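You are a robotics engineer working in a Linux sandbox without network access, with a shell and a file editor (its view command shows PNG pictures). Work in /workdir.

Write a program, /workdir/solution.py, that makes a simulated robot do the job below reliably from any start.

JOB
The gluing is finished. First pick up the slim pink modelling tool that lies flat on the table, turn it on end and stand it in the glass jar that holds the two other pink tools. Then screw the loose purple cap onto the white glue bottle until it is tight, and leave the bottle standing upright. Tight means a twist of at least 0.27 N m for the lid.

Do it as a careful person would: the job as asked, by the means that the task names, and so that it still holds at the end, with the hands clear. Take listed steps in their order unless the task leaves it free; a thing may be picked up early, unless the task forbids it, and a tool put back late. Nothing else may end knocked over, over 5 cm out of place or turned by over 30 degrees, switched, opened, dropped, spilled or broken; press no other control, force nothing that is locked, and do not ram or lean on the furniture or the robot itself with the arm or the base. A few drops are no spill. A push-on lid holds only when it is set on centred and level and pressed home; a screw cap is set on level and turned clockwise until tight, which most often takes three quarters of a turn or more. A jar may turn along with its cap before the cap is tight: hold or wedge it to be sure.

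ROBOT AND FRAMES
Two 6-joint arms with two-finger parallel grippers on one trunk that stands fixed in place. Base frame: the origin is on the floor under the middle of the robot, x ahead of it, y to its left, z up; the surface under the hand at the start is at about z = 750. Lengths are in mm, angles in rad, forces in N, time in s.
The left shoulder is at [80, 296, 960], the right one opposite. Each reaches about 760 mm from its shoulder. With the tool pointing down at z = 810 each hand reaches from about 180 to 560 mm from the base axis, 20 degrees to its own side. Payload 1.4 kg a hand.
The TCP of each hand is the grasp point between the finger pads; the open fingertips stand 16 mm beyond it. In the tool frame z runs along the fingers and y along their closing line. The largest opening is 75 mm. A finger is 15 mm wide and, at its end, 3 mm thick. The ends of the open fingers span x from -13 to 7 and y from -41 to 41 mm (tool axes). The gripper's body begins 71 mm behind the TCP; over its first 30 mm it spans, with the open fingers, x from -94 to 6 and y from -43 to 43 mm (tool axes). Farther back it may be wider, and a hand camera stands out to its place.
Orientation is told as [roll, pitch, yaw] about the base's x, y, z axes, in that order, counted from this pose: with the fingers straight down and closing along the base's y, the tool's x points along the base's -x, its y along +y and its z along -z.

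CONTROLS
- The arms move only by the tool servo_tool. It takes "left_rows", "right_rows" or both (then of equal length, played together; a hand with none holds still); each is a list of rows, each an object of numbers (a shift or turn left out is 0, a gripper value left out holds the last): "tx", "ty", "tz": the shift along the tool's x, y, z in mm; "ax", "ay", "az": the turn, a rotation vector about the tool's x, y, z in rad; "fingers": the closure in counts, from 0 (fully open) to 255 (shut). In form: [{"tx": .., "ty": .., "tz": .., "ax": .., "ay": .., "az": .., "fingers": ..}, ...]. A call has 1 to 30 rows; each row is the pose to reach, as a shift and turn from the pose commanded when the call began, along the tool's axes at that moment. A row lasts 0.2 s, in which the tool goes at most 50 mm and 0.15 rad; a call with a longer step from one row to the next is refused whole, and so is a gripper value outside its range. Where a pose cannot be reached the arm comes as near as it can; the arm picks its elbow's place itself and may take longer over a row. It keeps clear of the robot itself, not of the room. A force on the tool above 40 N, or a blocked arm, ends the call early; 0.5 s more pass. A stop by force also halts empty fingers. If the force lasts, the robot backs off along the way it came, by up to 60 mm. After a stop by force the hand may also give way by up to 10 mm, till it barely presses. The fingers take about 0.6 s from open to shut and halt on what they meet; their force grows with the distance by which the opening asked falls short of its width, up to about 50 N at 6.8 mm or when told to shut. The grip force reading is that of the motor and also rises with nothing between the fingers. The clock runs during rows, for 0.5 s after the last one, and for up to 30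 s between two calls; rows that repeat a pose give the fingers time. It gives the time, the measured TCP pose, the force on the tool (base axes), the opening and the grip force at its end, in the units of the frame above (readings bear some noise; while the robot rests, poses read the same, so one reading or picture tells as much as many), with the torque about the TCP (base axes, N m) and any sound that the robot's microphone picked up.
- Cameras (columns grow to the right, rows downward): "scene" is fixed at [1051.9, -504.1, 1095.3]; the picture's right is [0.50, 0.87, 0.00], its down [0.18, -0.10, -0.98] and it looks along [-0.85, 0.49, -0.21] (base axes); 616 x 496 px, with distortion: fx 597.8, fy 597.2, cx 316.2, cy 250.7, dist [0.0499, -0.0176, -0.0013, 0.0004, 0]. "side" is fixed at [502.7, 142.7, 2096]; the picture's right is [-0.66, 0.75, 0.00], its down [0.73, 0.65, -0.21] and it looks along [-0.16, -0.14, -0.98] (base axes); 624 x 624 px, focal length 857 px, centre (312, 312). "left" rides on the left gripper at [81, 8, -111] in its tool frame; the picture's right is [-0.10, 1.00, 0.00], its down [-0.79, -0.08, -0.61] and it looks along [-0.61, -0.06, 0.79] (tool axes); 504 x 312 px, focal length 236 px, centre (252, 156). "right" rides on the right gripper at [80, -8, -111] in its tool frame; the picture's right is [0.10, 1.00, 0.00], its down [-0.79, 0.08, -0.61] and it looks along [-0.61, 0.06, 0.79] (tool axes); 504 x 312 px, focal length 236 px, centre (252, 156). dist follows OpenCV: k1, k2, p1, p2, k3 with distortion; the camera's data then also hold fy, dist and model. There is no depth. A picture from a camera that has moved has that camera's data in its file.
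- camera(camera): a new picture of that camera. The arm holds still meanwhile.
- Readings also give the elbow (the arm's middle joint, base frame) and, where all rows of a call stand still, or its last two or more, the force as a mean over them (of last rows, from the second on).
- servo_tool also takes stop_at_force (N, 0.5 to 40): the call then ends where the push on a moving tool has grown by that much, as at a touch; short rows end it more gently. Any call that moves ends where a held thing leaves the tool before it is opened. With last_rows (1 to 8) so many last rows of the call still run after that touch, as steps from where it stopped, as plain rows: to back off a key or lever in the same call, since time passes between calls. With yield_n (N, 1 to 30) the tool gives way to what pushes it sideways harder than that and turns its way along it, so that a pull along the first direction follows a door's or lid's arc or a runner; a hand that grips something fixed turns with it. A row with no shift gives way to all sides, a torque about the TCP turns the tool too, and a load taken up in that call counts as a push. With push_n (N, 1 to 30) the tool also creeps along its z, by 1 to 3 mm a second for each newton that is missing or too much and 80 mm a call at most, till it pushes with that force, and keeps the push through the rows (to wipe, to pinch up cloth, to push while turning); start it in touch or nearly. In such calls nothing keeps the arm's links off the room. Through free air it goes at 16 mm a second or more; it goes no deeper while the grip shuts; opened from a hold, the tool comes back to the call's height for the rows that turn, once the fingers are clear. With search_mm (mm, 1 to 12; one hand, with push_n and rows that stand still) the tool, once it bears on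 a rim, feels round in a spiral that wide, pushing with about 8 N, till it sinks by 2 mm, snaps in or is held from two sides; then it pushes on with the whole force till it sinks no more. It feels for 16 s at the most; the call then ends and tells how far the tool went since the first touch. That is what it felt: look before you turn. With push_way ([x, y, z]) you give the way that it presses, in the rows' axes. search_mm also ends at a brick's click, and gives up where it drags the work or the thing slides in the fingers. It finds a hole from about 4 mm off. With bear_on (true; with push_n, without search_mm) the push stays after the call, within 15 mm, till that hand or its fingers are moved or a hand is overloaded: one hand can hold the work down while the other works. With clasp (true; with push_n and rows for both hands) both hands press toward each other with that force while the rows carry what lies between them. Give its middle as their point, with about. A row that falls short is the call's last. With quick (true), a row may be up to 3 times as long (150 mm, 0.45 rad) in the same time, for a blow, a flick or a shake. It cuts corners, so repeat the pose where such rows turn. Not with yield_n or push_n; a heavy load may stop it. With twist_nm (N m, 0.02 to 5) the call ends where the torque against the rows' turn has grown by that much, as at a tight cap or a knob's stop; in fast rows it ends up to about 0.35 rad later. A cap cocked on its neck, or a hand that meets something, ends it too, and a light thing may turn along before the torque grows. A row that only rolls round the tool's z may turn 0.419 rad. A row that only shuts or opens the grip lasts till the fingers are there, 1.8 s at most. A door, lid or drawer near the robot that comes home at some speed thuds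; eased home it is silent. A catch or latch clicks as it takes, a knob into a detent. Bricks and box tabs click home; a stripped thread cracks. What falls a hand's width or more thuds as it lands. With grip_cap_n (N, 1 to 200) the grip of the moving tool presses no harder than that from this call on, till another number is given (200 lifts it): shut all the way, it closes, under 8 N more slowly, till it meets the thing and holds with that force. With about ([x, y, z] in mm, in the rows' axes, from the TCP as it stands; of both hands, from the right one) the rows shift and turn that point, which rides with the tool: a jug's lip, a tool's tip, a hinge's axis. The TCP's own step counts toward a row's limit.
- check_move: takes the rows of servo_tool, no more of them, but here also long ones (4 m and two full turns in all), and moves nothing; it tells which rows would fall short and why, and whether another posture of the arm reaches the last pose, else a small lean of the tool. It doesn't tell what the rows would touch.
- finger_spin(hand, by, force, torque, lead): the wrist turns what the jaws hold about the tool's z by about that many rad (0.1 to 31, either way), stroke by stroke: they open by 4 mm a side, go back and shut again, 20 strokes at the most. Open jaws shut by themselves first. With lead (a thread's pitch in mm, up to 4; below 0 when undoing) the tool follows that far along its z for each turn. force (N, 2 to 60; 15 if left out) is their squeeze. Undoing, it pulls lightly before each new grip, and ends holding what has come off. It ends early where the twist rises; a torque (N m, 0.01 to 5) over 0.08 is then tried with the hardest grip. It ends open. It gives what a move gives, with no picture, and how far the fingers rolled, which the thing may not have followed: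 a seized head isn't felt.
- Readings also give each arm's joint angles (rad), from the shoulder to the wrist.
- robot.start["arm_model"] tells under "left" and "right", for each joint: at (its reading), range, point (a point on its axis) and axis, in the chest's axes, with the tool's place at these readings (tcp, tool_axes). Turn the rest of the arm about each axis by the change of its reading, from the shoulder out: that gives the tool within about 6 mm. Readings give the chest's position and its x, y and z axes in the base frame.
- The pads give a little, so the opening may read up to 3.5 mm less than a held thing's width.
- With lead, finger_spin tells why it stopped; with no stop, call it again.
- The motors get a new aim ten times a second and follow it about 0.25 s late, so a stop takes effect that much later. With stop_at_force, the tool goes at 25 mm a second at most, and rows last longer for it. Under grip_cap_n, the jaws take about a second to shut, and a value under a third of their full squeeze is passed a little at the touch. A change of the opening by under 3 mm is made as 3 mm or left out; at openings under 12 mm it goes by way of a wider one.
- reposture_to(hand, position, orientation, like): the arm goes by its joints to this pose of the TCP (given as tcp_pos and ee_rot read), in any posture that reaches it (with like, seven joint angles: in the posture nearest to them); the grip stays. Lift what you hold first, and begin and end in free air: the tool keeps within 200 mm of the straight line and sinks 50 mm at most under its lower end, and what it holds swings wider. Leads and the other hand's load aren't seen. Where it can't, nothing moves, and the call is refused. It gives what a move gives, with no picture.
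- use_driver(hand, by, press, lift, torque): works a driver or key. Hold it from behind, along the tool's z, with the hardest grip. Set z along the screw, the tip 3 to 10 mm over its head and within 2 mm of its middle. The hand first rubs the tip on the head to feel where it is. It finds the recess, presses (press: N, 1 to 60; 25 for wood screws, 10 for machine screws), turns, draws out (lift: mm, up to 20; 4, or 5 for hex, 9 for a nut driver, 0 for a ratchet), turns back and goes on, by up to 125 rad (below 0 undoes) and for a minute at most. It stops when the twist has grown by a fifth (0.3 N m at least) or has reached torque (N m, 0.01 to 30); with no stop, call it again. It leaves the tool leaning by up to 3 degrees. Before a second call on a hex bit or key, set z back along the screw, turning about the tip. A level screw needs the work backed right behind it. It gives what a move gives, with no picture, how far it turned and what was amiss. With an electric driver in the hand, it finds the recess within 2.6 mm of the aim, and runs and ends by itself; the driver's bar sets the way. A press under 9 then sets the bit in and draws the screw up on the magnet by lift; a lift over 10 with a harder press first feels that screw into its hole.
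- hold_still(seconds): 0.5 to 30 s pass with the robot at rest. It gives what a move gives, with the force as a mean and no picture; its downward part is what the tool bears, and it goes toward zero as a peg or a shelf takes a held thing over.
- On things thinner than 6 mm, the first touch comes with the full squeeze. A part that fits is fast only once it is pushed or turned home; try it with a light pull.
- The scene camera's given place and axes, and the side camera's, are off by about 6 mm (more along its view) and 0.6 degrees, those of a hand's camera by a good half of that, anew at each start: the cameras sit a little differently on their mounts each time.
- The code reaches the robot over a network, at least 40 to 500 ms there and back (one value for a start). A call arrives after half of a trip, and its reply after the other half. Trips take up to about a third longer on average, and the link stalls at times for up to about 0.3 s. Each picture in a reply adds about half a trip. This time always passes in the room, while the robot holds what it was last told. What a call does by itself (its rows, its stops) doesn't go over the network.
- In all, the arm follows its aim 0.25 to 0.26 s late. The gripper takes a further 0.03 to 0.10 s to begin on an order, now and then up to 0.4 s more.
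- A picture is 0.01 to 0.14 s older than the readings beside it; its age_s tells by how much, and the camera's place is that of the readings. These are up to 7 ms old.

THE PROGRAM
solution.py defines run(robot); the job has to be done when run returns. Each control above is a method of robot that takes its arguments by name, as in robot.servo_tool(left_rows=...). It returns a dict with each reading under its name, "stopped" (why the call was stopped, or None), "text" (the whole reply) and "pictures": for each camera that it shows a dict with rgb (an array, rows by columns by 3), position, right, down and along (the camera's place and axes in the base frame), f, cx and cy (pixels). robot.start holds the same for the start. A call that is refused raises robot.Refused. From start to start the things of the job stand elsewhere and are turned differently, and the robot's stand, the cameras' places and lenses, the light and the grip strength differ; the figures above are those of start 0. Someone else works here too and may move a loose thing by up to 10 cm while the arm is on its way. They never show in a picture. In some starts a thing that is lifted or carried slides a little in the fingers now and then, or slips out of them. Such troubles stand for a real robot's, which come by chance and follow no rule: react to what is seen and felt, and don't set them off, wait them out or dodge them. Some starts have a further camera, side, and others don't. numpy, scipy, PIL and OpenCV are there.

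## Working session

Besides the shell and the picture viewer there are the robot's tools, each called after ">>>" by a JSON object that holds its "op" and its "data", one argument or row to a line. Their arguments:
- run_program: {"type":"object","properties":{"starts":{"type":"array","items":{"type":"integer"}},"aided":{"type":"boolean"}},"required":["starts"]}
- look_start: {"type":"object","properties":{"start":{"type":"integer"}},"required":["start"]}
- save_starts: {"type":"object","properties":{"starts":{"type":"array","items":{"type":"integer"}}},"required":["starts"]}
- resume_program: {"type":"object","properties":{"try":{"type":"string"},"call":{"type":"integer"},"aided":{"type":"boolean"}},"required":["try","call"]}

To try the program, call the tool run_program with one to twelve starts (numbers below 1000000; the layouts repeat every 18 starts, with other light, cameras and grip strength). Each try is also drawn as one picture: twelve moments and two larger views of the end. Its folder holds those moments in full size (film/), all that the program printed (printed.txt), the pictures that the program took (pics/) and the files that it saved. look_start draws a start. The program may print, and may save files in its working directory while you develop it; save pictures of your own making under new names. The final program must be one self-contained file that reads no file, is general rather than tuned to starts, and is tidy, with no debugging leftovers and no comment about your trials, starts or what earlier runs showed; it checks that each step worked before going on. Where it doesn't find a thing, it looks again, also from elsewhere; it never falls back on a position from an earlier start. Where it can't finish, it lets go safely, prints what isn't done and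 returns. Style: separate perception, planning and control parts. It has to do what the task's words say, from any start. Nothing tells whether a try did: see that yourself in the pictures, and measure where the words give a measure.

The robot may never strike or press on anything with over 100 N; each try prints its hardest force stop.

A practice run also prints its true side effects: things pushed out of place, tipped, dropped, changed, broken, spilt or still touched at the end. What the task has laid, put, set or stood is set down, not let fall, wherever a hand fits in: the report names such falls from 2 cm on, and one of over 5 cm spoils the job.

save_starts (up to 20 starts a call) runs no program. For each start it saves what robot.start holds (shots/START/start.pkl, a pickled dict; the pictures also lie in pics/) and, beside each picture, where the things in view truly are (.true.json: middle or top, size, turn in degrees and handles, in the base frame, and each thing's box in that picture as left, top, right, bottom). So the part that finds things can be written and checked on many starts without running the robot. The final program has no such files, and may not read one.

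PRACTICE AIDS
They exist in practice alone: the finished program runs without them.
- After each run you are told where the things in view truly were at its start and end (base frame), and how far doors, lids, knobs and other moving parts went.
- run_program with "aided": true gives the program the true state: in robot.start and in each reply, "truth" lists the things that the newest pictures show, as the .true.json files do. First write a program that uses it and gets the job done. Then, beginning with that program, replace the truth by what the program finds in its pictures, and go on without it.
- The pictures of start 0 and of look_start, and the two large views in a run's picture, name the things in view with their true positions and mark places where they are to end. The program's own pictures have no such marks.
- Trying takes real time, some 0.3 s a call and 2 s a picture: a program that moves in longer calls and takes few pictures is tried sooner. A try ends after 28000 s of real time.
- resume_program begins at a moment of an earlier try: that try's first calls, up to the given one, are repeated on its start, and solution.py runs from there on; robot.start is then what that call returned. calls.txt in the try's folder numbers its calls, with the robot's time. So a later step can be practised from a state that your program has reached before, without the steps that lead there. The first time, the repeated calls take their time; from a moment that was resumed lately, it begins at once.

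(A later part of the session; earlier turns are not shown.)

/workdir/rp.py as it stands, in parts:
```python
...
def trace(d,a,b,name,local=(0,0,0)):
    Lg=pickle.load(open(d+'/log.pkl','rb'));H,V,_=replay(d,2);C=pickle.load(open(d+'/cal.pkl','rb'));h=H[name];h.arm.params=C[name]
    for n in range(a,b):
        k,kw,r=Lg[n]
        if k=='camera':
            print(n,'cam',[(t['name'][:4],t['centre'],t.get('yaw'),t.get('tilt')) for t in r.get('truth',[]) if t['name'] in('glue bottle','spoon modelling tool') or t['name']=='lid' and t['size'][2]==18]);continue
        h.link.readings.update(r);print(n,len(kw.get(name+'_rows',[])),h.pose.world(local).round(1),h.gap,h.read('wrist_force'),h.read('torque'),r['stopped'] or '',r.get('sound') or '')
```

View /workdir/v/a.png

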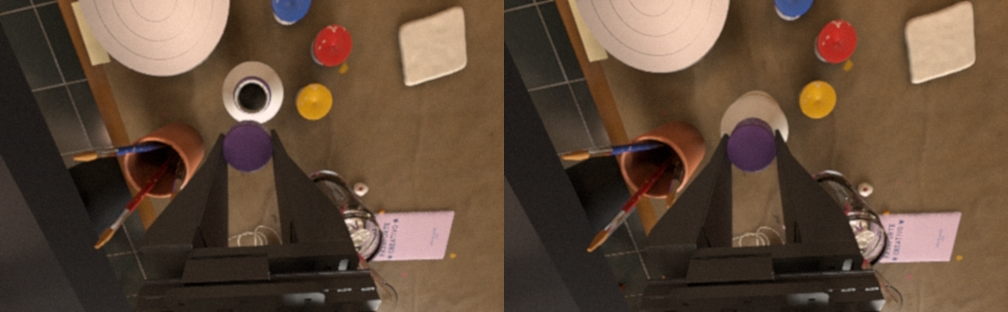

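```bash
cd /workdir && OMP_NUM_THREADS=1 python3 -c "
from rp import *
trace('runs/024_start1',75,97,'right',[0,0,14]);trace('runs/024_start1',182,184,'right')" | cut -c1-130; for s in 15 10; do echo == $s; grep -v LOWFIT runs/024_start$s/full.txt | cut -c1-180; done
```

```text
75 3 [443.7 -88.7 753.1] 22.1 [-6.3, -2.4, 3.5] [-0.08, -0.03, 0.04]  
76 6 [447.9 -86.3 752.8] 8.2 [-3.6, -0.9, 2.3] [-0.08, 0.02, -0.01]  
77 8 [442.7 -88.2 792.3] 8.2 [0.0, -1.3, -2.4] [0.09, -0.04, 0.0]  
78 30 [ 451.1   30.3 1025.2] 8.2 [-8.7, -0.7, -3.5] [0.04, -0.05, -0.03]  
79 28 [ 592.1 -225.4  794.4] 8.2 [-5.5, -0.5, 1.3] [0.06, -0.04, -0.03]  
80 8 [ 590.7 -228.6  763.2] 8.2 [4.7, -0.1, -0.5] [0.04, 0.0, 0.03]  
81 3 [ 592.7 -227.3  769.1] 8.2 [-1.8, 0.3, -1.7] [-0.06, 0.01, 0.02]  
82 2 [ 596.4 -226.8  772. ] 8.2 [-3.3, -0.7, -1.1] [-0.05, 0.01, -0.03]  
83 2 [ 592.7 -227.3  766.6] 8.2 [7.7, -0.5, -1.7] [-0.04, 0.03, 0.04]  
84 2 [ 596.5 -225.9  774.1] 8.2 [4.2, 0.5, -0.7] [-0.01, 0.03, -0.01]  
85 10 [ 592.7 -226.7  752. ] 8.2 [-3.4, -0.5, -0.2] [0.0, 0.02, 0.04]  
86 3 [ 593.3 -226.5  750.4] 8.2 [-7.0, 0.1, 1.0] [0.02, -0.06, 0.04]  
87 3 [ 597.2 -226.2  749.4] 8.2 [3.7, -1.6, 0.8] [-0.01, 0.08, 0.02]  
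88 3 [ 599.6 -226.7  749.9] 22.1 [-1.3, 0.4, 0.4] [-0.05, -0.08, 0.0]  
89 8 [ 594.2 -226.4  791. ] 22.1 [0.8, -0.1, -1.6] [0.0, -0.01, 0.02]  
90 30 [ 650.6 -251.8  890.1] 22.1 [-1.4, 0.1, 0.3] [0.0, 0.0, 0.1]  
91 7 [ 596.2 -225.8  796.4] 22.1 [0.0, -0.1, 1.9] [0.0, -0.02, 0.03]  
92 2 [ 592.2 -224.3  791.3] 22.1 [2.3, -0.6, 0.4] [0.02, 0.01, 0.05]  
93 2 [ 594.7 -225.1  791.6] 22.1 [4.4, -0.4, 0.4] [-0.02, -0.01, -0.01]  
94 2 [ 593.4 -224.8  793.4] 22.1 [-2.1, 0.3, -1.3] [-0.03, -0.01, 0.0]  
95 cam [('spoo', [612.0, -292.0, 754.0], 78.0, 0), ('glue', [392.0, 178.0, 826.0], 93.0, 0)]
96 3 [ 593.5 -224.8  793.5] 22.1 [-2.6, -0.7, -1.9] [-0.03, -0.02, -0.04]  
182 3 [ 608.3 -327.1  763.5] 22.1 [-2.4, 0.6, 0.1] [0.04, 0.05, 0.01]  
183 6 [ 609.9 -327.5  765.3] 7.5 [11.3, -2.9, 1.3] [-0.09, 0.09, 0.04]  
== 15
68 SURVEY [ 505.3 -151.5  754.2] [544.5 -39.4 862.7] [425.8   9.  750. ] [469.   89.3 902.1] False 774 [0.27 0.04 0.14 0.02 0.66 0.34 0.96]
68 plan [-0.2  7.  30. ] [  1. -36.   0. -12.] [-20. -80.   0.]
75 down [-1.1 -0.6 -3.2] [-0.8, -1.9, 3.7]
76 closed 7.5 [ 0.1 -1.  -4. ]
83 plan [ 5.4  5.4 30. ] [  1.  36.  -9. -12.] None
90 down [-0.3 -0.4 -3.3] [-5.7, -1.4, 2.5]
91 closed 7.5 [ 2.8  0.5 -4.7]
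92 insertion room 24.83
101 was [33.7  0.5 20. ] [-0.99 -0.   -0.16]
101 is [30.2 -0.4 11.1] [-1.   -0.06 -0.04]
101 insertion room -32.17
Setback: there is no room at the jar
178 SURVEY [ 479.6 -229.4  754.2] [544.3 -39.7 862.8] [425.6   9.  750. ] [469.   89.2 902.1] False 563 [0.27 0.04 0.14 0.01 0.65 0.31 0.96]
178 plan [11.7 11.7 30. ] [ 1. 36. -3.  0.] None
188 down [ 0.7  0.6 -4.3] [-2.9, -1.0, 2.3]
189 closed 8.0 [-1.9  0.5 -4.3]
190 insertion room 20.11
198 was [34.4  0.  14.1] [-1.    0.   -0.05]
198 is [36.4 -1.4  5.8] [-1.   -0.06  0.06]
198 insertion room -23.57
Setback: there is no room at the jar
275 SURVEY [ 477.1 -229.9  754.2] [544.2 -39.7 862.7] [425.5   8.9 750. ] [468.9  89.2 902.2] False 650 [0.27 0.04 0.14 0.01 0.64 0.31 0.96]
275 plan [11.3 11.3 30. ] [ 1. 36. -3.  0.] None
284 down [ 0.3  1.  -4.1] [-0.1, -0.3, 4.5]
285 closed 8.0 [-0.6  0.4 -4.1]
286 insertion room 20.17
296 was [34.4  0.  14.1] [-1.    0.   -0.05]
296 is [31.9  0.8  6.7] [-1.   -0.05  0.04]
296 insertion room 2.3
300 in [ 0.6  1.  -2.3] [2.1, -0.6, 2.0] [-14.7   3.8 -97.6]
371 SURVEY None [544.2 -40.  862.6] [425.5   9.  750. ] [469.   89.2 901.9] False 617 [0.27 0.05 0.15 0.02 0.31 0.25 0.52]
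371 pick [ -20. -120.  100.]
373 cap [429.    5.7 750. ]
375 cap [430.8   6.6 750. ]
385 taken -2.46 28.8 [-5.3  0.  19.4]
389 over [-5.2 -0.2 19.4] [471.9  87.4 900.5] glu[462,91,826]y-135t0 lid[453,119,934]y-52t1
398 dab [0. 0.] [ 2.3 -0.7 -1.8]
399 dab [1.2 0. ] [ 0.5 -1.4 -6.1]
401 set -1.77 [ 0.8 -1.9 -9.7]
402 run 31.21 [ 10. -35. 105.]
409 capped [469.   87.7 904.8] glu[462,91,826]y-135t0 lid[462,91,900]y-51t0
413 capped [469.9  87.4 904.8] glu[462,91,826]y-135t0 lid[462,91,900]y-51t0
421 twist 0.04 [ 1.   1.9 -4.8] [0.4, -0.5, 20.9]
425 capped [470.1  88.9 904.8] glu[461,91,826]y-136t0 lid[461,91,899]y-156t0
433 twist 0.04 [-0.5 -0.2 -3.9] [1.5, -0.5, 22.3]
437 capped [469.6  89.5 904.8] glu[461,91,826]y-136t0 lid[461,91,898]y99t0
437 tighten [-24. -72.   0.] [17.3 13.4 13.4] [ 60.5 -20.   75.   20. ]
440 capped [470.9  87.  904.8] glu[461,91,826]y-136t0 lid[461,91,898]y99t0
442 capped [470.8  85.  904.8] glu[461,91,826]y-136t0 lid[461,91,898]y99t0
461 carried [-0.53 -0.19 -0.02] glu[435,23,827]y-136t0 lid[436,24,898]y99t0
464 band [ 4.3 12.4 -4.2]
469 held 52.0 [ 1.1 -0.3  1.1]
476 tw 0.05/0.04 0.09/0.04 0.05/0.03 0.11/0.06 0.06/0.07 0.07/0.07 glu[435,23,827]y-136t1 lid[436,23,898]y79t1
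491 tw 0.03/0.04 0.01/0.10 0.08/0.09 0.15/0.09 0.22/0.08 0.26/0.15 glu[435,23,827]y-136t1 lid[436,23,898]y57t1
505 tw 0.31/0.16 0.37/0.24 0.43/0.30 0.48/0.38 0.53/0.42 glu[437,23,827]y-137t1 lid[438,22,898]y41t1
525 carried [-0.96 -0.85  0.25] glu[458,94,827]y-136t0 lid[459,94,898]y42t0
595 SURVEY None [544.2 -39.9 863. ] None [465.1  92.  901.1] True 555 [0.22 0.05 0.14 0.02 0.32 0.26 0.53]
{'tool': [0.95, 0.97, 0.96, 0.96, 0.91, 0.93, 0.92, 0.88, 0.95, 0.95, 0.88], 'jar': [0.66, 0.67, 0.67], 'cap': [0.69, 0.64, 0.73], 'bottle': [0.79], 'capped bottle': [0.56, 0.61, 0
== 10
68 SURVEY [539.7 -56.5 754.2] [579.9  54.6 860. ] [461.3 103.7 750. ] [502.3 188.  901. ] False 564 [0.15 0.03 0.09 0.02 0.64 0.3  0.96]
68 plan [-29.7  10.9  40. ] [  1. -36.   0. -12.] [-20. -70.   0.]
79 down [ 1.1  1.1 -3.7] [-1.6, -0.8, 0.9]
80 closed 7.2 [ 1.3  1.7 -5. ]
90 plan [ 8.6  8.6 40. ] [  1.  36.  -3. -12.] None
103 down [-0.8 -0.6 -3.9] [1.4, 1.0, 3.4]
104 closed 7.6 [ 0.9 -0.4 -5.7]
105 insertion room 19.88
114 was [34.4  0.3 15.5] [-1.   -0.   -0.05]
114 is [32.9  2.8  4.9] [-0.99 -0.1   0.05]
114 insertion room 0.21
121 in [ 0.8  0.7 -6.4] [-2.8, -1.9, 3.6] [ -14.2    0.7 -102.8]
192 SURVEY None [579.9  55.2 860.6] [461.3 104.2 750. ] [502.  188.  901.2] False 459 [0.15 0.03 0.06 0.02 0.29 0.28 0.64]
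192 pick [ -20. -105.  110.]
194 cap [466.  100.7 750. ]
196 cap [467.3 100.7 750. ]
210 taken -4.91 28.8 [-4.5  0.  19.5]
215 over [-4.6 -0.  19.5] [505.3 187.5 893.1] glu[509,195,826]y-123t0 lid[493,220,934]y-55t2
223 dab [0. 0.] [ 1.8 -2.3  1.7]
224 dab [1.2 0. ] [ 3.2 -2.   1.5]
225 dab [0.6 1. ] [ 2.2 -0.1  1.5]
226 dab [-0.6  1. ] [ 3.8 -4.4  1.3]
227 dab [-1.2  0. ] [ 0.2 -1.2 -3.3]
230 set 2.19 [ 0.  -0.5 -9.3]
231 run 34.86 [  0.  95. 105.]
239 capped [506.9 188.8 897.8] glu[511,197,826]y-123t0 lid[511,197,900]y-54t0
241 capped [507.6 191.  897.8] glu[511,197,826]y-123t0 lid[511,197,900]y-54t0
248 twist 0.12 [ 3.2 -3.9 -5.8] [-7.2, 2.0, 17.7]
252 capped [508.4 188.7 897.8] glu[511,197,826]y-124t0 lid[511,197,899]y-160t0
257 twist 0.1 [ 7.  -3.9 -4.5] [-12.7, 3.7, 17.0]
261 capped [501.4 190.4 897.8] glu[505,198,826]y-125t0 lid[505,198,898]y94t0
261 tighten [-24. -84.   0.] [10.3 11.9 10.3] [ 58.2 -20.   75.   20. ]
269 capped [502.8 191.3 897.8] glu[505,198,826]y-125t0 lid[505,198,898]y94t0
271 capped [503.3 191.2 897.8] glu[505,198,826]y-125t0 lid[505,198,898]y94t0
287 carried [-1.  -1.4 -0.3] glu[478,115,827]y-125t0 lid[477,115,898]y94t0
290 band [ 4.7 14.5  2.3]
293 held 53.3 [ 0.04  0.14 -0.9 ]
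300 tw 0.07/-0.10 0.09/-0.05 0.07/-0.00 0.13/0.01 0.06/-0.03 0.03/-0.00 glu[478,115,827]y-125t1 lid[478,115,898]y74t1
315 tw 0.08/-0.00 0.04/0.02 0.10/0.02 0.11/-0.00 0.11/0.06 0.21/0.13 glu[479,115,827]y-125t0 lid[479,115,898]y55t0
329 tw 0.18/0.12 0.35/0.17 0.36/0.21 0.46/0.27 0.49/0.37 0.57/0.43 glu[480,115,827]y-126t0 lid[480,115,898]y37t0
353 carried [1.6 1.1 0.2] glu[506,200,827]y-126t1 lid[505,200,898]y38t1
423 SURVEY None [580.1  55.2 860.3] None [501.1 192.7 900.2] True 474 [0.11 0.03 0.06 0.02 0.29 0.29 0.64]
{'tool': [0.96, 0.97, 0.97, 0.97, 0.89], 'jar': [0.69], 'cap': [0.62, 0.51, 0.68], 'bottle': [0.93], 'capped bottle': [0.61, 0.59, 0.63, 0.54, 0.81, 0.72], "bottle's band": [0.4]}
```

```bash
cd /workdir && cat build.sh && wc -l src/* && cat src/00_head.py src/10_geometry.py src/20_views.py src/21_calib.py
```

```text
#!/bin/bash
cd /workdir; python3 - "$@" <<'P'
import glob,sys
parts=[open(f).read().strip('\n') for f in sorted(glob.glob('src/*.py'))]
open('sol.py','w').write('\n\n\n'.join(parts)+'\n')
P
   16 src/00_head.py
  202 src/10_geometry.py
   61 src/20_views.py
  167 src/21_calib.py
  284 src/22_things.py
  131 src/23_heights.py
   53 src/25_scene.py
  124 src/30_space.py
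   54 src/35_plans.py
  125 src/36_toolplans.py
  127 src/37_capplans.py
  176 src/40_control.py
  161 src/50_job.py
  257 src/51_cap.py
 1938 total
"""Stand the modelling tool in the glass jar, then screw the cap onto the glue bottle."""

from itertools import combinations, product

import cv2
import numpy as np
from scipy import ndimage
from scipy.optimize import least_squares
from scipy.spatial import cKDTree
from scipy.spatial.distance import cdist
from scipy.spatial.transform import Rotation

TABLE_Z = 750.0
CELL = 4.0
MAP_X = np.arange(200.0, 780.0, CELL)
MAP_Y = np.arange(-520.0, 460.0, CELL)
# ---------------------------------------------------------------------------
# Geometry and kinematics
# ---------------------------------------------------------------------------

UP = np.array([0.0, 0.0, 1.0])
POINTING_DOWN = np.diag([-1.0, 1.0, -1.0])
JOINTS = [0, 1, 3, 4, 5, 6]          # the readings that belong to real joints


def unit(v):
    return v / np.linalg.norm(v, axis=-1, keepdims=True)


def heading(angle):
    return np.array([np.cos(angle), np.sin(angle), 0.0])


def azimuth(v):
    return np.arctan2(v[1], v[0])


def wrap(angle):
    return (angle + np.pi) % (2 * np.pi) - np.pi


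def turn(rotvec):
    return cv2.Rodrigues(np.asarray(rotvec, float))[0]


def rotvec(matrix):
    return Rotation.from_matrix(matrix).as_rotvec()


def at_height(point, z):
    return np.array([point[0], point[1], z], float)


def apart(a, b):
    """Distance in plan view."""
    return float(np.hypot(a[0] - b[0], a[1] - b[1]))


def hand_axes(yaw, pitch=0.0, roll=0.0):
    """Hand axes with the body toward `yaw`; pitch swings the fingers that way."""
    return turn(yaw * UP) @ turn([0, -pitch, 0]) @ turn([roll, 0, 0]) @ POINTING_DOWN


def ring(centre, radius, count=48):
    a = np.arange(count) * 2 * np.pi / count
    return centre + radius * np.stack([np.cos(a), np.sin(a), 0 * a], 1)


class Pose:
    """A position and a set of axes."""

    def __init__(self, p, R):
        self.p, self.R = np.array(p, float), np.array(R, float)

    def world(self, local):
        return self.p + np.asarray(local, float) @ self.R.T

    def local(self, world):
        return (np.asarray(world, float) - self.p) @ self.R

    def shifted(self, offset):
        return Pose(self.p + offset, self.R)

    def turned(self, vector, about):
        R = turn(vector)
        return Pose(about + R @ (self.p - about), R @ self.R)

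    def toward(self, other, share):
        return Pose(self.p + share * (other.p - self.p),
                    turn(share * rotvec(other.R @ self.R.T)) @ self.R)

    @staticmethod
    def placing(local, world, R):
        """The pose with axes R that has its point `local` at `world`."""
        return Pose(world - R @ np.asarray(local, float), R)


class Chain:
    """The nominal joint chain of one arm, with closed-form inverse kinematics."""

    def __init__(self, model, chest):
        self.q0 = np.array(model["at"])[JOINTS]
        self.limits = np.array(model["range"])[JOINTS]
        self.points = np.array(model["point"])[JOINTS] + chest
        self.axes = unit(np.array(model["axis"])[JOINTS])
        self.home = Pose(np.array(model["tcp"]) + chest,
                         Rotation.from_matrix(np.array(model["tool_axes"]).T).as_matrix())
        self.base = self.points[0]
        gap = self.points[5] - self.points[4]
        self.wrist = self.home.local(self.points[4] + self.axes[4] * (gap @ self.axes[4]))
        self.out = np.cross(self.axes[1], UP)
        upper, fore = self.points[2] - self.points[1], self.points[3] - self.points[2]
        self.lengths = np.linalg.norm([upper, fore, self.home.world(self.wrist) - self.points[3]], axis=1)
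        self.signs = np.sign([self.axes[0, 2], 1, 1, 1, self.axes[4] @ self.out,
                              self.axes[5] @ self.home.R[:, 2]])
        self.angles0 = self._angles(self.home)[0]

    def links(self, q):
        """Hand pose, joint points and joint axes."""
        R, t, points, axes = np.eye(3), np.zeros(3), [], []
        for point, axis, angle in zip(self.points, self.axes, q - self.q0):
            points.append(R @ point + t)
            axes.append(R @ axis)
            R = R @ turn(axis * angle)
            t = points[-1] - R @ point
        return Pose(R @ self.home.p + t, R @ self.home.R), np.array(points), np.array(axes)

    def forward(self, q):
        return self.links(q)[0]

    def travel(self, a, b):
        """The length in mm of a move in joint space, with turns counted at a lever of 220 mm."""
        poses = [self.forward(q) for q in np.linspace(a, b, 2 + int(abs(a - b).max() / 0.3))]
        return (len(poses) - 1) * max(max(np.linalg.norm(v.p - u.p), 220 * np.linalg.norm(rotvec(u.R.T @ v.R)))
                                      for u, v in zip(poses, poses[1:]))

    def loads(self, q):
        """A measure of the weight that each joint bears."""
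        slopes = np.cumsum(q[..., 1:4] - self.q0[1:4] + self.angles0[1:4], -1)
        return np.sin(slopes) @ [[0, 1, 0, 0, 0, 0], [0, 0.63, 1, 0, 0, 0], [0, 0.2, 0.33, 1, 0, 0]]

    def _angles(self, pose):
        """Geometric joint angles for a pose, and the spare reach in mm."""
        upper, fore, drop = self.lengths
        wrist = pose.world(self.wrist) - self.base
        az = azimuth(wrist)
        out, side = heading(az), heading(az + np.pi / 2)
        z = pose.R[:, 2]
        slope = np.arctan2(z @ out, z[2]) % (2 * np.pi)
        shoulder = self.points[1] - self.base
        r = wrist @ out - drop * np.sin(slope) - shoulder @ self.out
        h = wrist[2] - drop * np.cos(slope) - shoulder[2]
        span = np.hypot(r, h)
        bend = np.arccos(np.clip((span ** 2 - upper ** 2 - fore ** 2) / (2 * upper * fore), -1, 1))
        lift = np.arctan2(r, h) - np.arctan2(fore * np.sin(bend), upper + fore * np.cos(bend))
        motor = (UP * np.sin(slope) - out * np.cos(slope)) @ pose.R
        angles = [az, lift, bend, slope - lift - bend, np.arcsin(np.clip(z @ side, -1, 1)),
                  np.arctan2(motor[1], -motor[0])]
        return np.array(angles), upper + fore - span

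    def inverse(self, pose):
        """Joint angles for a pose, or None beyond the arm's reach."""
        angles, spare = self._angles(pose)
        return self.q0 + self.signs * (angles - self.angles0) if spare > 0 else None


class Arm:
    """An arm with its calibration, which turns joint readings into true poses."""

    # joint offsets, base shift, camera shift, camera turn, sag of the shoulder, elbow and wrist
    MEAN = np.array([0, -.02, -.016, .03, 0, 0, 8, 0, -3, 0, 0, 0, 0, 0, 0, .013, .013, .004], float)
    SPREAD = np.array([.012, .015, .015, .04, .03, .05, 8, 6, 5, 4, 4, 4, .006, .006, .006, .006, .006, .006])

    def __init__(self, name, start, camera):
        self.name = name
        self.chain = Chain(start["arm_model"][name], np.array(start["chest position"]))
        self.params = self.MEAN.copy()
        self.camera, self.table_colour, self.fingertips = camera, None, []

    def offsets(self, q, params):
        """True joint angles minus their readings."""
        return params[:6] + np.r_[0, params[15:18], 0, 0] * self.chain.loads(q)

    def links(self, q, params=None):
        params = self.params if params is None else params
        pose, points, axes = self.chain.links(q + self.offsets(q, params))
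        return pose.shifted(params[6:9]), points + params[6:9], axes

    def pose(self, q, params=None):
        return self.links(q, params)[0]

    def mount(self, params):
        """The camera's pose in the hand's frame."""
        return Pose(self.camera.p + params[9:12], turn(params[12:15]) @ self.camera.R)

    def camera_pose(self, q, params=None):
        params = self.params if params is None else params
        hand, mount = self.pose(q, params), self.mount(params)
        return Pose(hand.world(mount.p), hand.R @ mount.R)

    def fingertip_misses(self, params):
        """How far the camera sees its own fingertips from where it should, in standard errors."""
        mount = self.mount(params)
        local = np.array([mount.local(point) for point, _ in self.fingertips]).reshape(-1, 3)
        seen = np.array([ray[:2] for _, ray in self.fingertips]).reshape(-1, 2)
        return ((local[:, :2] / local[:, 2:] - seen) / 0.0012).ravel()

    def solve(self, pose):
        """Joint readings that give a true pose, or None."""
        q = self.chain.inverse(pose.shifted(-self.params[6:9]))
        return None if q is None else q - self.offsets(q, self.params)

    def slack(self, q):
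        """Least distance to a joint's end in rad; a straight elbow counts as an end."""
        if q is None:
            return -1.0
        limits = self.chain.limits
        return float(min((q - limits[:, 0]).min(), (limits[:, 1] - q).min(), q[2] - 0.45))
# ---------------------------------------------------------------------------
# Perception: pictures from the hands, and calibration of the arms from them
# ---------------------------------------------------------------------------

class View:
    """A hand camera's picture, with the joint readings at which it was taken."""

    def __init__(self, picture, arm, q, gap):
        self.rgb = np.ascontiguousarray(picture["rgb"], np.uint8)
        self.f, self.centre = picture["f"], np.array([picture["cx"], picture["cy"]]) - 0.5
        self.arm, self.q, self.gap = arm, q, gap
        levels = np.log(self.rgb.astype(np.float32) + 8)
        self.logs = np.dstack([levels[..., 0] - levels[..., 1], levels[..., 2] - levels[..., 1], levels.mean(2)])
        self.update()

    def update(self):
        """Take over the arm's present calibration."""
        self.hand, self.camera = self.arm.pose(self.q), self.arm.camera_pose(self.q)
        self.free = self._unobstructed()

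    @property
    def tint(self):
        """Redness, blueness and brightness, counted from those of the table."""
        return self.logs - self.arm.table_colour

    def _unobstructed(self):
        mask = np.ones(self.rgb.shape[:2], np.uint8)
        finger = FINGER[:, :3] + [0, self.gap / 2, 0]
        body = [[x, y, z] for x in (-100, 8) for y in (-48, 48) for z in (-64, -90)]
        parts = [body] + [part * [1, side, 1] for side in (1, -1)
                          for part in (finger[finger[:, 2] > -30], finger[finger[:, 2] < -20])]
        for part in parts:
            outline = cv2.convexHull(np.round(self.project(self.hand.world(part))).astype(np.int32))
            cv2.fillConvexPoly(mask, outline, 0)
        return cv2.erode(mask, np.ones((9, 9), np.uint8))

    def project(self, points):
        local = self.camera.local(points)
        return self.centre + self.f * local[..., :2] / np.maximum(local[..., 2:], 1e-3)

    def directions(self, pixels):
        """Rays through pixels, in the camera's frame."""
        flat = (np.asarray(pixels, float) - self.centre) / self.f
        return np.concatenate([flat, np.ones_like(flat[..., :1])], -1)

    def rays(self, pixels):
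        return unit(self.directions(pixels) @ self.camera.R.T)

    def on_level(self, pixels, z):
        rays = self.rays(pixels)
        return self.camera.p + rays * (z - self.camera.p[2]) / np.minimum(rays[..., 2:], -1e-3)

    def sample(self, image, points):
        """Values of an image at base-frame points, and whether those are in view."""
        pixels = self.project(points).clip(-99, 9999).astype(np.float32)
        shape = pixels.shape[:-1]
        if pixels.ndim != 3:
            pixels = pixels.reshape(-1, shape[-1], 2)
        values = cv2.remap(image, pixels, None, cv2.INTER_LINEAR, borderMode=cv2.BORDER_REPLICATE)
        seen = cv2.remap(self.free, pixels, None, cv2.INTER_NEAREST) > 0
        return values.reshape(shape + image.shape[2:]), seen.reshape(shape)
PLAN_STEP = 1.25
PLAN = np.stack(np.broadcast_arrays(np.arange(MAP_X[0], MAP_X[-1], PLAN_STEP)[:, None],
                                    np.arange(MAP_Y[0], MAP_Y[-1], PLAN_STEP), TABLE_Z + 1), -1)


def plan_point(cells):
    """Base-frame points of (column, row) places in a plan view."""
    return PLAN[0, 0] + PLAN_STEP * np.c_[cells[:, 1], cells[:, 0], np.zeros(len(cells))]


def footprint(view, points):
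    """How many mm of the table one pixel covers there."""
    reach = np.linalg.norm(points - view.camera.p, axis=-1)
    return view.camera.local(points)[..., 2] * reach / (view.f * (view.camera.p[2] - TABLE_Z))


def plan_view(view):
    """The table's texture as seen from above, and where it is seen sharply enough."""
    values, seen = view.sample(view.logs[..., 2].copy(), PLAN)
    seen &= footprint(view, PLAN) < 3.8
    texture = cv2.GaussianBlur(values, (0, 0), 0.9) - cv2.GaussianBlur(values, (0, 0), 5)
    return texture, cv2.erode(seen.astype(np.uint8), np.ones((15, 15), np.uint8))


def rough_sightings(views):
    """Rows of (spot, view, column, row) for spots that two views share; needs no calibration."""
    sift, found, rows = cv2.SIFT_create(500, contrastThreshold=0.02), [], []
    for texture, seen in map(plan_view, views):
        keys, codes = sift.detectAndCompute((128 + 140 * texture).clip(0, 255).astype(np.uint8), seen)
        found.append((plan_point(np.array([k.pt for k in keys]).reshape(-1, 2)), codes,
                      np.radians([k.angle for k in keys])))
    for i, j in combinations(range(len(views)), 2):
        (a, codes_a, angles_a), (b, codes_b, angles_b) = found[i], found[j]
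        if min(len(a), len(b)) < 3:
            continue
        cost = cdist(codes_a, codes_b)
        cost[(cdist(a, b) > 90) | (abs(wrap(angles_a[:, None] - angles_b)) > 0.5)] = 420
        best, ranked = cost.argmin(1), np.sort(cost, 1)
        mutual = cost.argmin(0)[best] == np.arange(len(a))
        for k in np.flatnonzero(mutual & (ranked[:, 0] < 0.72 * np.minimum(ranked[:, 1], 420))):
            spot = len(rows) // 2
            rows += [(spot, i, *views[i].project(a[k])), (spot, j, *views[j].project(b[best[k]]))]
    return np.array(rows).reshape(-1, 4)


def peak_offset(left, middle, right):
    return 0.5 * (left - right) / (left - 2 * middle + right - 1e-9)


def fine_sightings(views, search, half=6):
    """The same for many views at once, by correlation with their common plan view."""
    textures, masks = map(np.array, zip(*map(plan_view, views)))
    count, edge, rows = masks.sum(0, dtype=int), half + search, []
    ranked = np.sort(np.where(masks, textures, np.float32(9)), 0)
    common = sum(np.take_along_axis(ranked, k.clip(0)[None], 0)[0] for k in (count // 2, (count - 1) // 2)) / 2
    common[count == 0] = 0
    inner = np.zeros_like(masks[0])
    inner[edge:-edge, edge:-edge] = count[edge:-edge, edge:-edge] >= 2
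    corners = cv2.goodFeaturesToTrack(np.tanh(common * 8), 700, 0.002, 8, mask=inner, blockSize=5)
    for spot, (x, y) in enumerate(corners.reshape(-1, 2).astype(int)):
        patch = common[y - half:y + half + 1, x - half:x + half + 1]
        for i in np.flatnonzero(masks[:, y, x]):
            score = cv2.matchTemplate(textures[i, y - edge:y + edge + 1, x - edge:x + edge + 1],
                                      patch, cv2.TM_CCOEFF_NORMED)
            _, top, _, (u, v) = cv2.minMaxLoc(score)
            if top > 0.72 and 0 < u < 2 * search and 0 < v < 2 * search:
                cell = [x + u - search + peak_offset(*score[v, u - 1:u + 2]),
                        y + v - search + peak_offset(*score[v - 1:v + 2, u])]
                rows.append((spot, i, *views[i].project(plan_point(np.array([cell]))[0])))
    return np.array(rows).reshape(-1, 4)


class Bundle:
    """Sightings of spots on or just above the table, and the arms' errors that explain them."""

    def __init__(self, views, sightings):
        spots = sightings[:, 0].astype(int)
        sightings = sightings[np.bincount(spots)[spots] > 1]
        self.views, self.arms = views, list(dict.fromkeys(view.arm for view in views))
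        self.spot = np.unique(sightings[:, 0], return_inverse=True)[1]
        self.view = sightings[:, 1].astype(int)
        self.rays = np.array([views[i].directions(row[2:]) for i, row in zip(self.view, sightings)])
        self.grain = np.array([footprint(views[i], views[i].on_level(row[2:], TABLE_Z))
                               for i, row in zip(self.view, sightings)])
        self.weight, self.flatness = np.ones(len(self.spot)), np.ones(self.spot.max() + 1)

    def _params(self, x):
        return dict(zip(self.arms, Arm.MEAN + Arm.SPREAD * x.reshape(len(self.arms), -1)))

    def _misses(self, x):
        """How far each ray passes its spot in mm, and the spots' heights."""
        params = self._params(x)
        cameras = [view.arm.camera_pose(view.q, params[view.arm]) for view in self.views]
        places = np.array([camera.p for camera in cameras])[self.view]
        rays = np.einsum("nij,nj->ni", np.array([camera.R for camera in cameras])[self.view], self.rays)
        slopes = rays[:, :2] / np.minimum(rays[:, 2:], -0.05)
        lines = np.c_[places[:, :2] + slopes * (TABLE_Z + 1 - places[:, 2:]), slopes]

        def total(values):
            return np.bincount(self.spot, values * self.weight)

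        lines -= (np.array([total(column) for column in lines.T]) / total(1)).T[self.spot]
        hits, slopes = lines[:, :2], lines[:, 2:]
        heights = -total((hits * slopes).sum(1)) / (total((slopes ** 2).sum(1)) + self.flatness)
        return hits + slopes * heights[self.spot, None], heights

    def _residuals(self, x):
        misses, heights = self._misses(x)
        return np.concatenate([(misses * np.sqrt(self.weight)[:, None]).ravel(), heights * np.sqrt(self.flatness), x]
                              + [arm.fingertip_misses(params) for arm, params in self._params(x).items()])

    def adjust(self, noises):
        """Refit with ever less tolerance (in pixels); gives the number of sightings that agree."""
        x = np.concatenate([(arm.params - Arm.MEAN) / Arm.SPREAD for arm in self.arms])
        for noise in noises:
            spread = noise * self.grain
            for _ in range(3):
                misses, heights = self._misses(x)
                self.weight = 1 / (spread ** 2 + (misses ** 2).sum(1) / 2)
                self.flatness = 0.5 / (4 * noise ** 2 + heights ** 2 * np.where(heights > 0, 2, 0.3))
            x = least_squares(self._residuals, x, max_nfev=2).x
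        for arm, params in self._params(x).items():
            arm.params = params
        for view in self.views:
            view.update()
        return int((np.linalg.norm(self._misses(x)[0], axis=1) < 0.7 * self.grain).sum())


def note_table_colour(views):
    """Keep the table's colour as each camera sees it."""
    points, seen_by = PLAN[60:360:8, ::8], {}
    for view in views:
        colours, seen = view.sample(view.logs, points)
        seen_by.setdefault(view.arm, []).append(colours[seen & (footprint(view, points) < 3)])
    for arm, colours in seen_by.items():
        arm.table_colour = np.median(np.vstack(colours), 0)


def note_fingertips(views):
    """Find the tips of the open fingers in the views of one hand."""
    outline = np.array([[-21.7, 0.3, -3], [-8.6, 0.3, 13], [4.7, 0.3, 16], [4.7, 3.1, 16], [7, 5.8, -10]])
    view, light = views[0], np.mean([view.logs[..., 2] for view in views], 0)
    for side in (1, -1):
        points = (outline + [0, np.mean([v.gap for v in views]) / 2, 0]) * [1, side, 1]
        corners = view.project(view.hand.world(points))
        edges = list(zip(corners, corners[1:], (8, 6, 4, 14)))
        pixels = np.vstack([np.linspace(a, b, 2 * n + 1)[1::2] for a, b, n in edges])
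        normals = np.vstack([[side * unit(b - a)[::-1] * [1, -1]] * n for a, b, n in edges])
        shift = np.zeros(2)
        for span in (16, 1.5):
            shifts = shift + np.stack(np.meshgrid(*[np.linspace(-span, span, 33)] * 2), -1).reshape(-1, 1, 2)
            inside, outside = (cv2.remap(light, (shifts + pixels + d * normals).astype(np.float32), None,
                                         cv2.INTER_LINEAR) for d in (-1, 1))
            scores = np.tanh(2 * (outside - inside)).mean(1)
            shift = shifts[scores.argmax(), 0]
        if scores.max() > 0.4:
            view.arm.fingertips.append((points[1], view.directions(corners[1] + shift)))


def calibrate(views):
    """Calibrate the arms from overlapping views of the table; gives the number of good sightings."""
    for arm in {view.arm for view in views if not view.arm.fingertips}:
        note_fingertips([view for view in views if view.arm is arm and view.gap > 73])
    Bundle(views, rough_sightings(views)).adjust((12, 6, 3, 1.5, 1))
    note_table_colour(views)
    Bundle(views, fine_sightings(views, 5)).adjust((1, 0.5, 0.4))
    return Bundle(views, fine_sightings(views, 4)).adjust((0.4, 0.3, 0.3, 0.3))
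```

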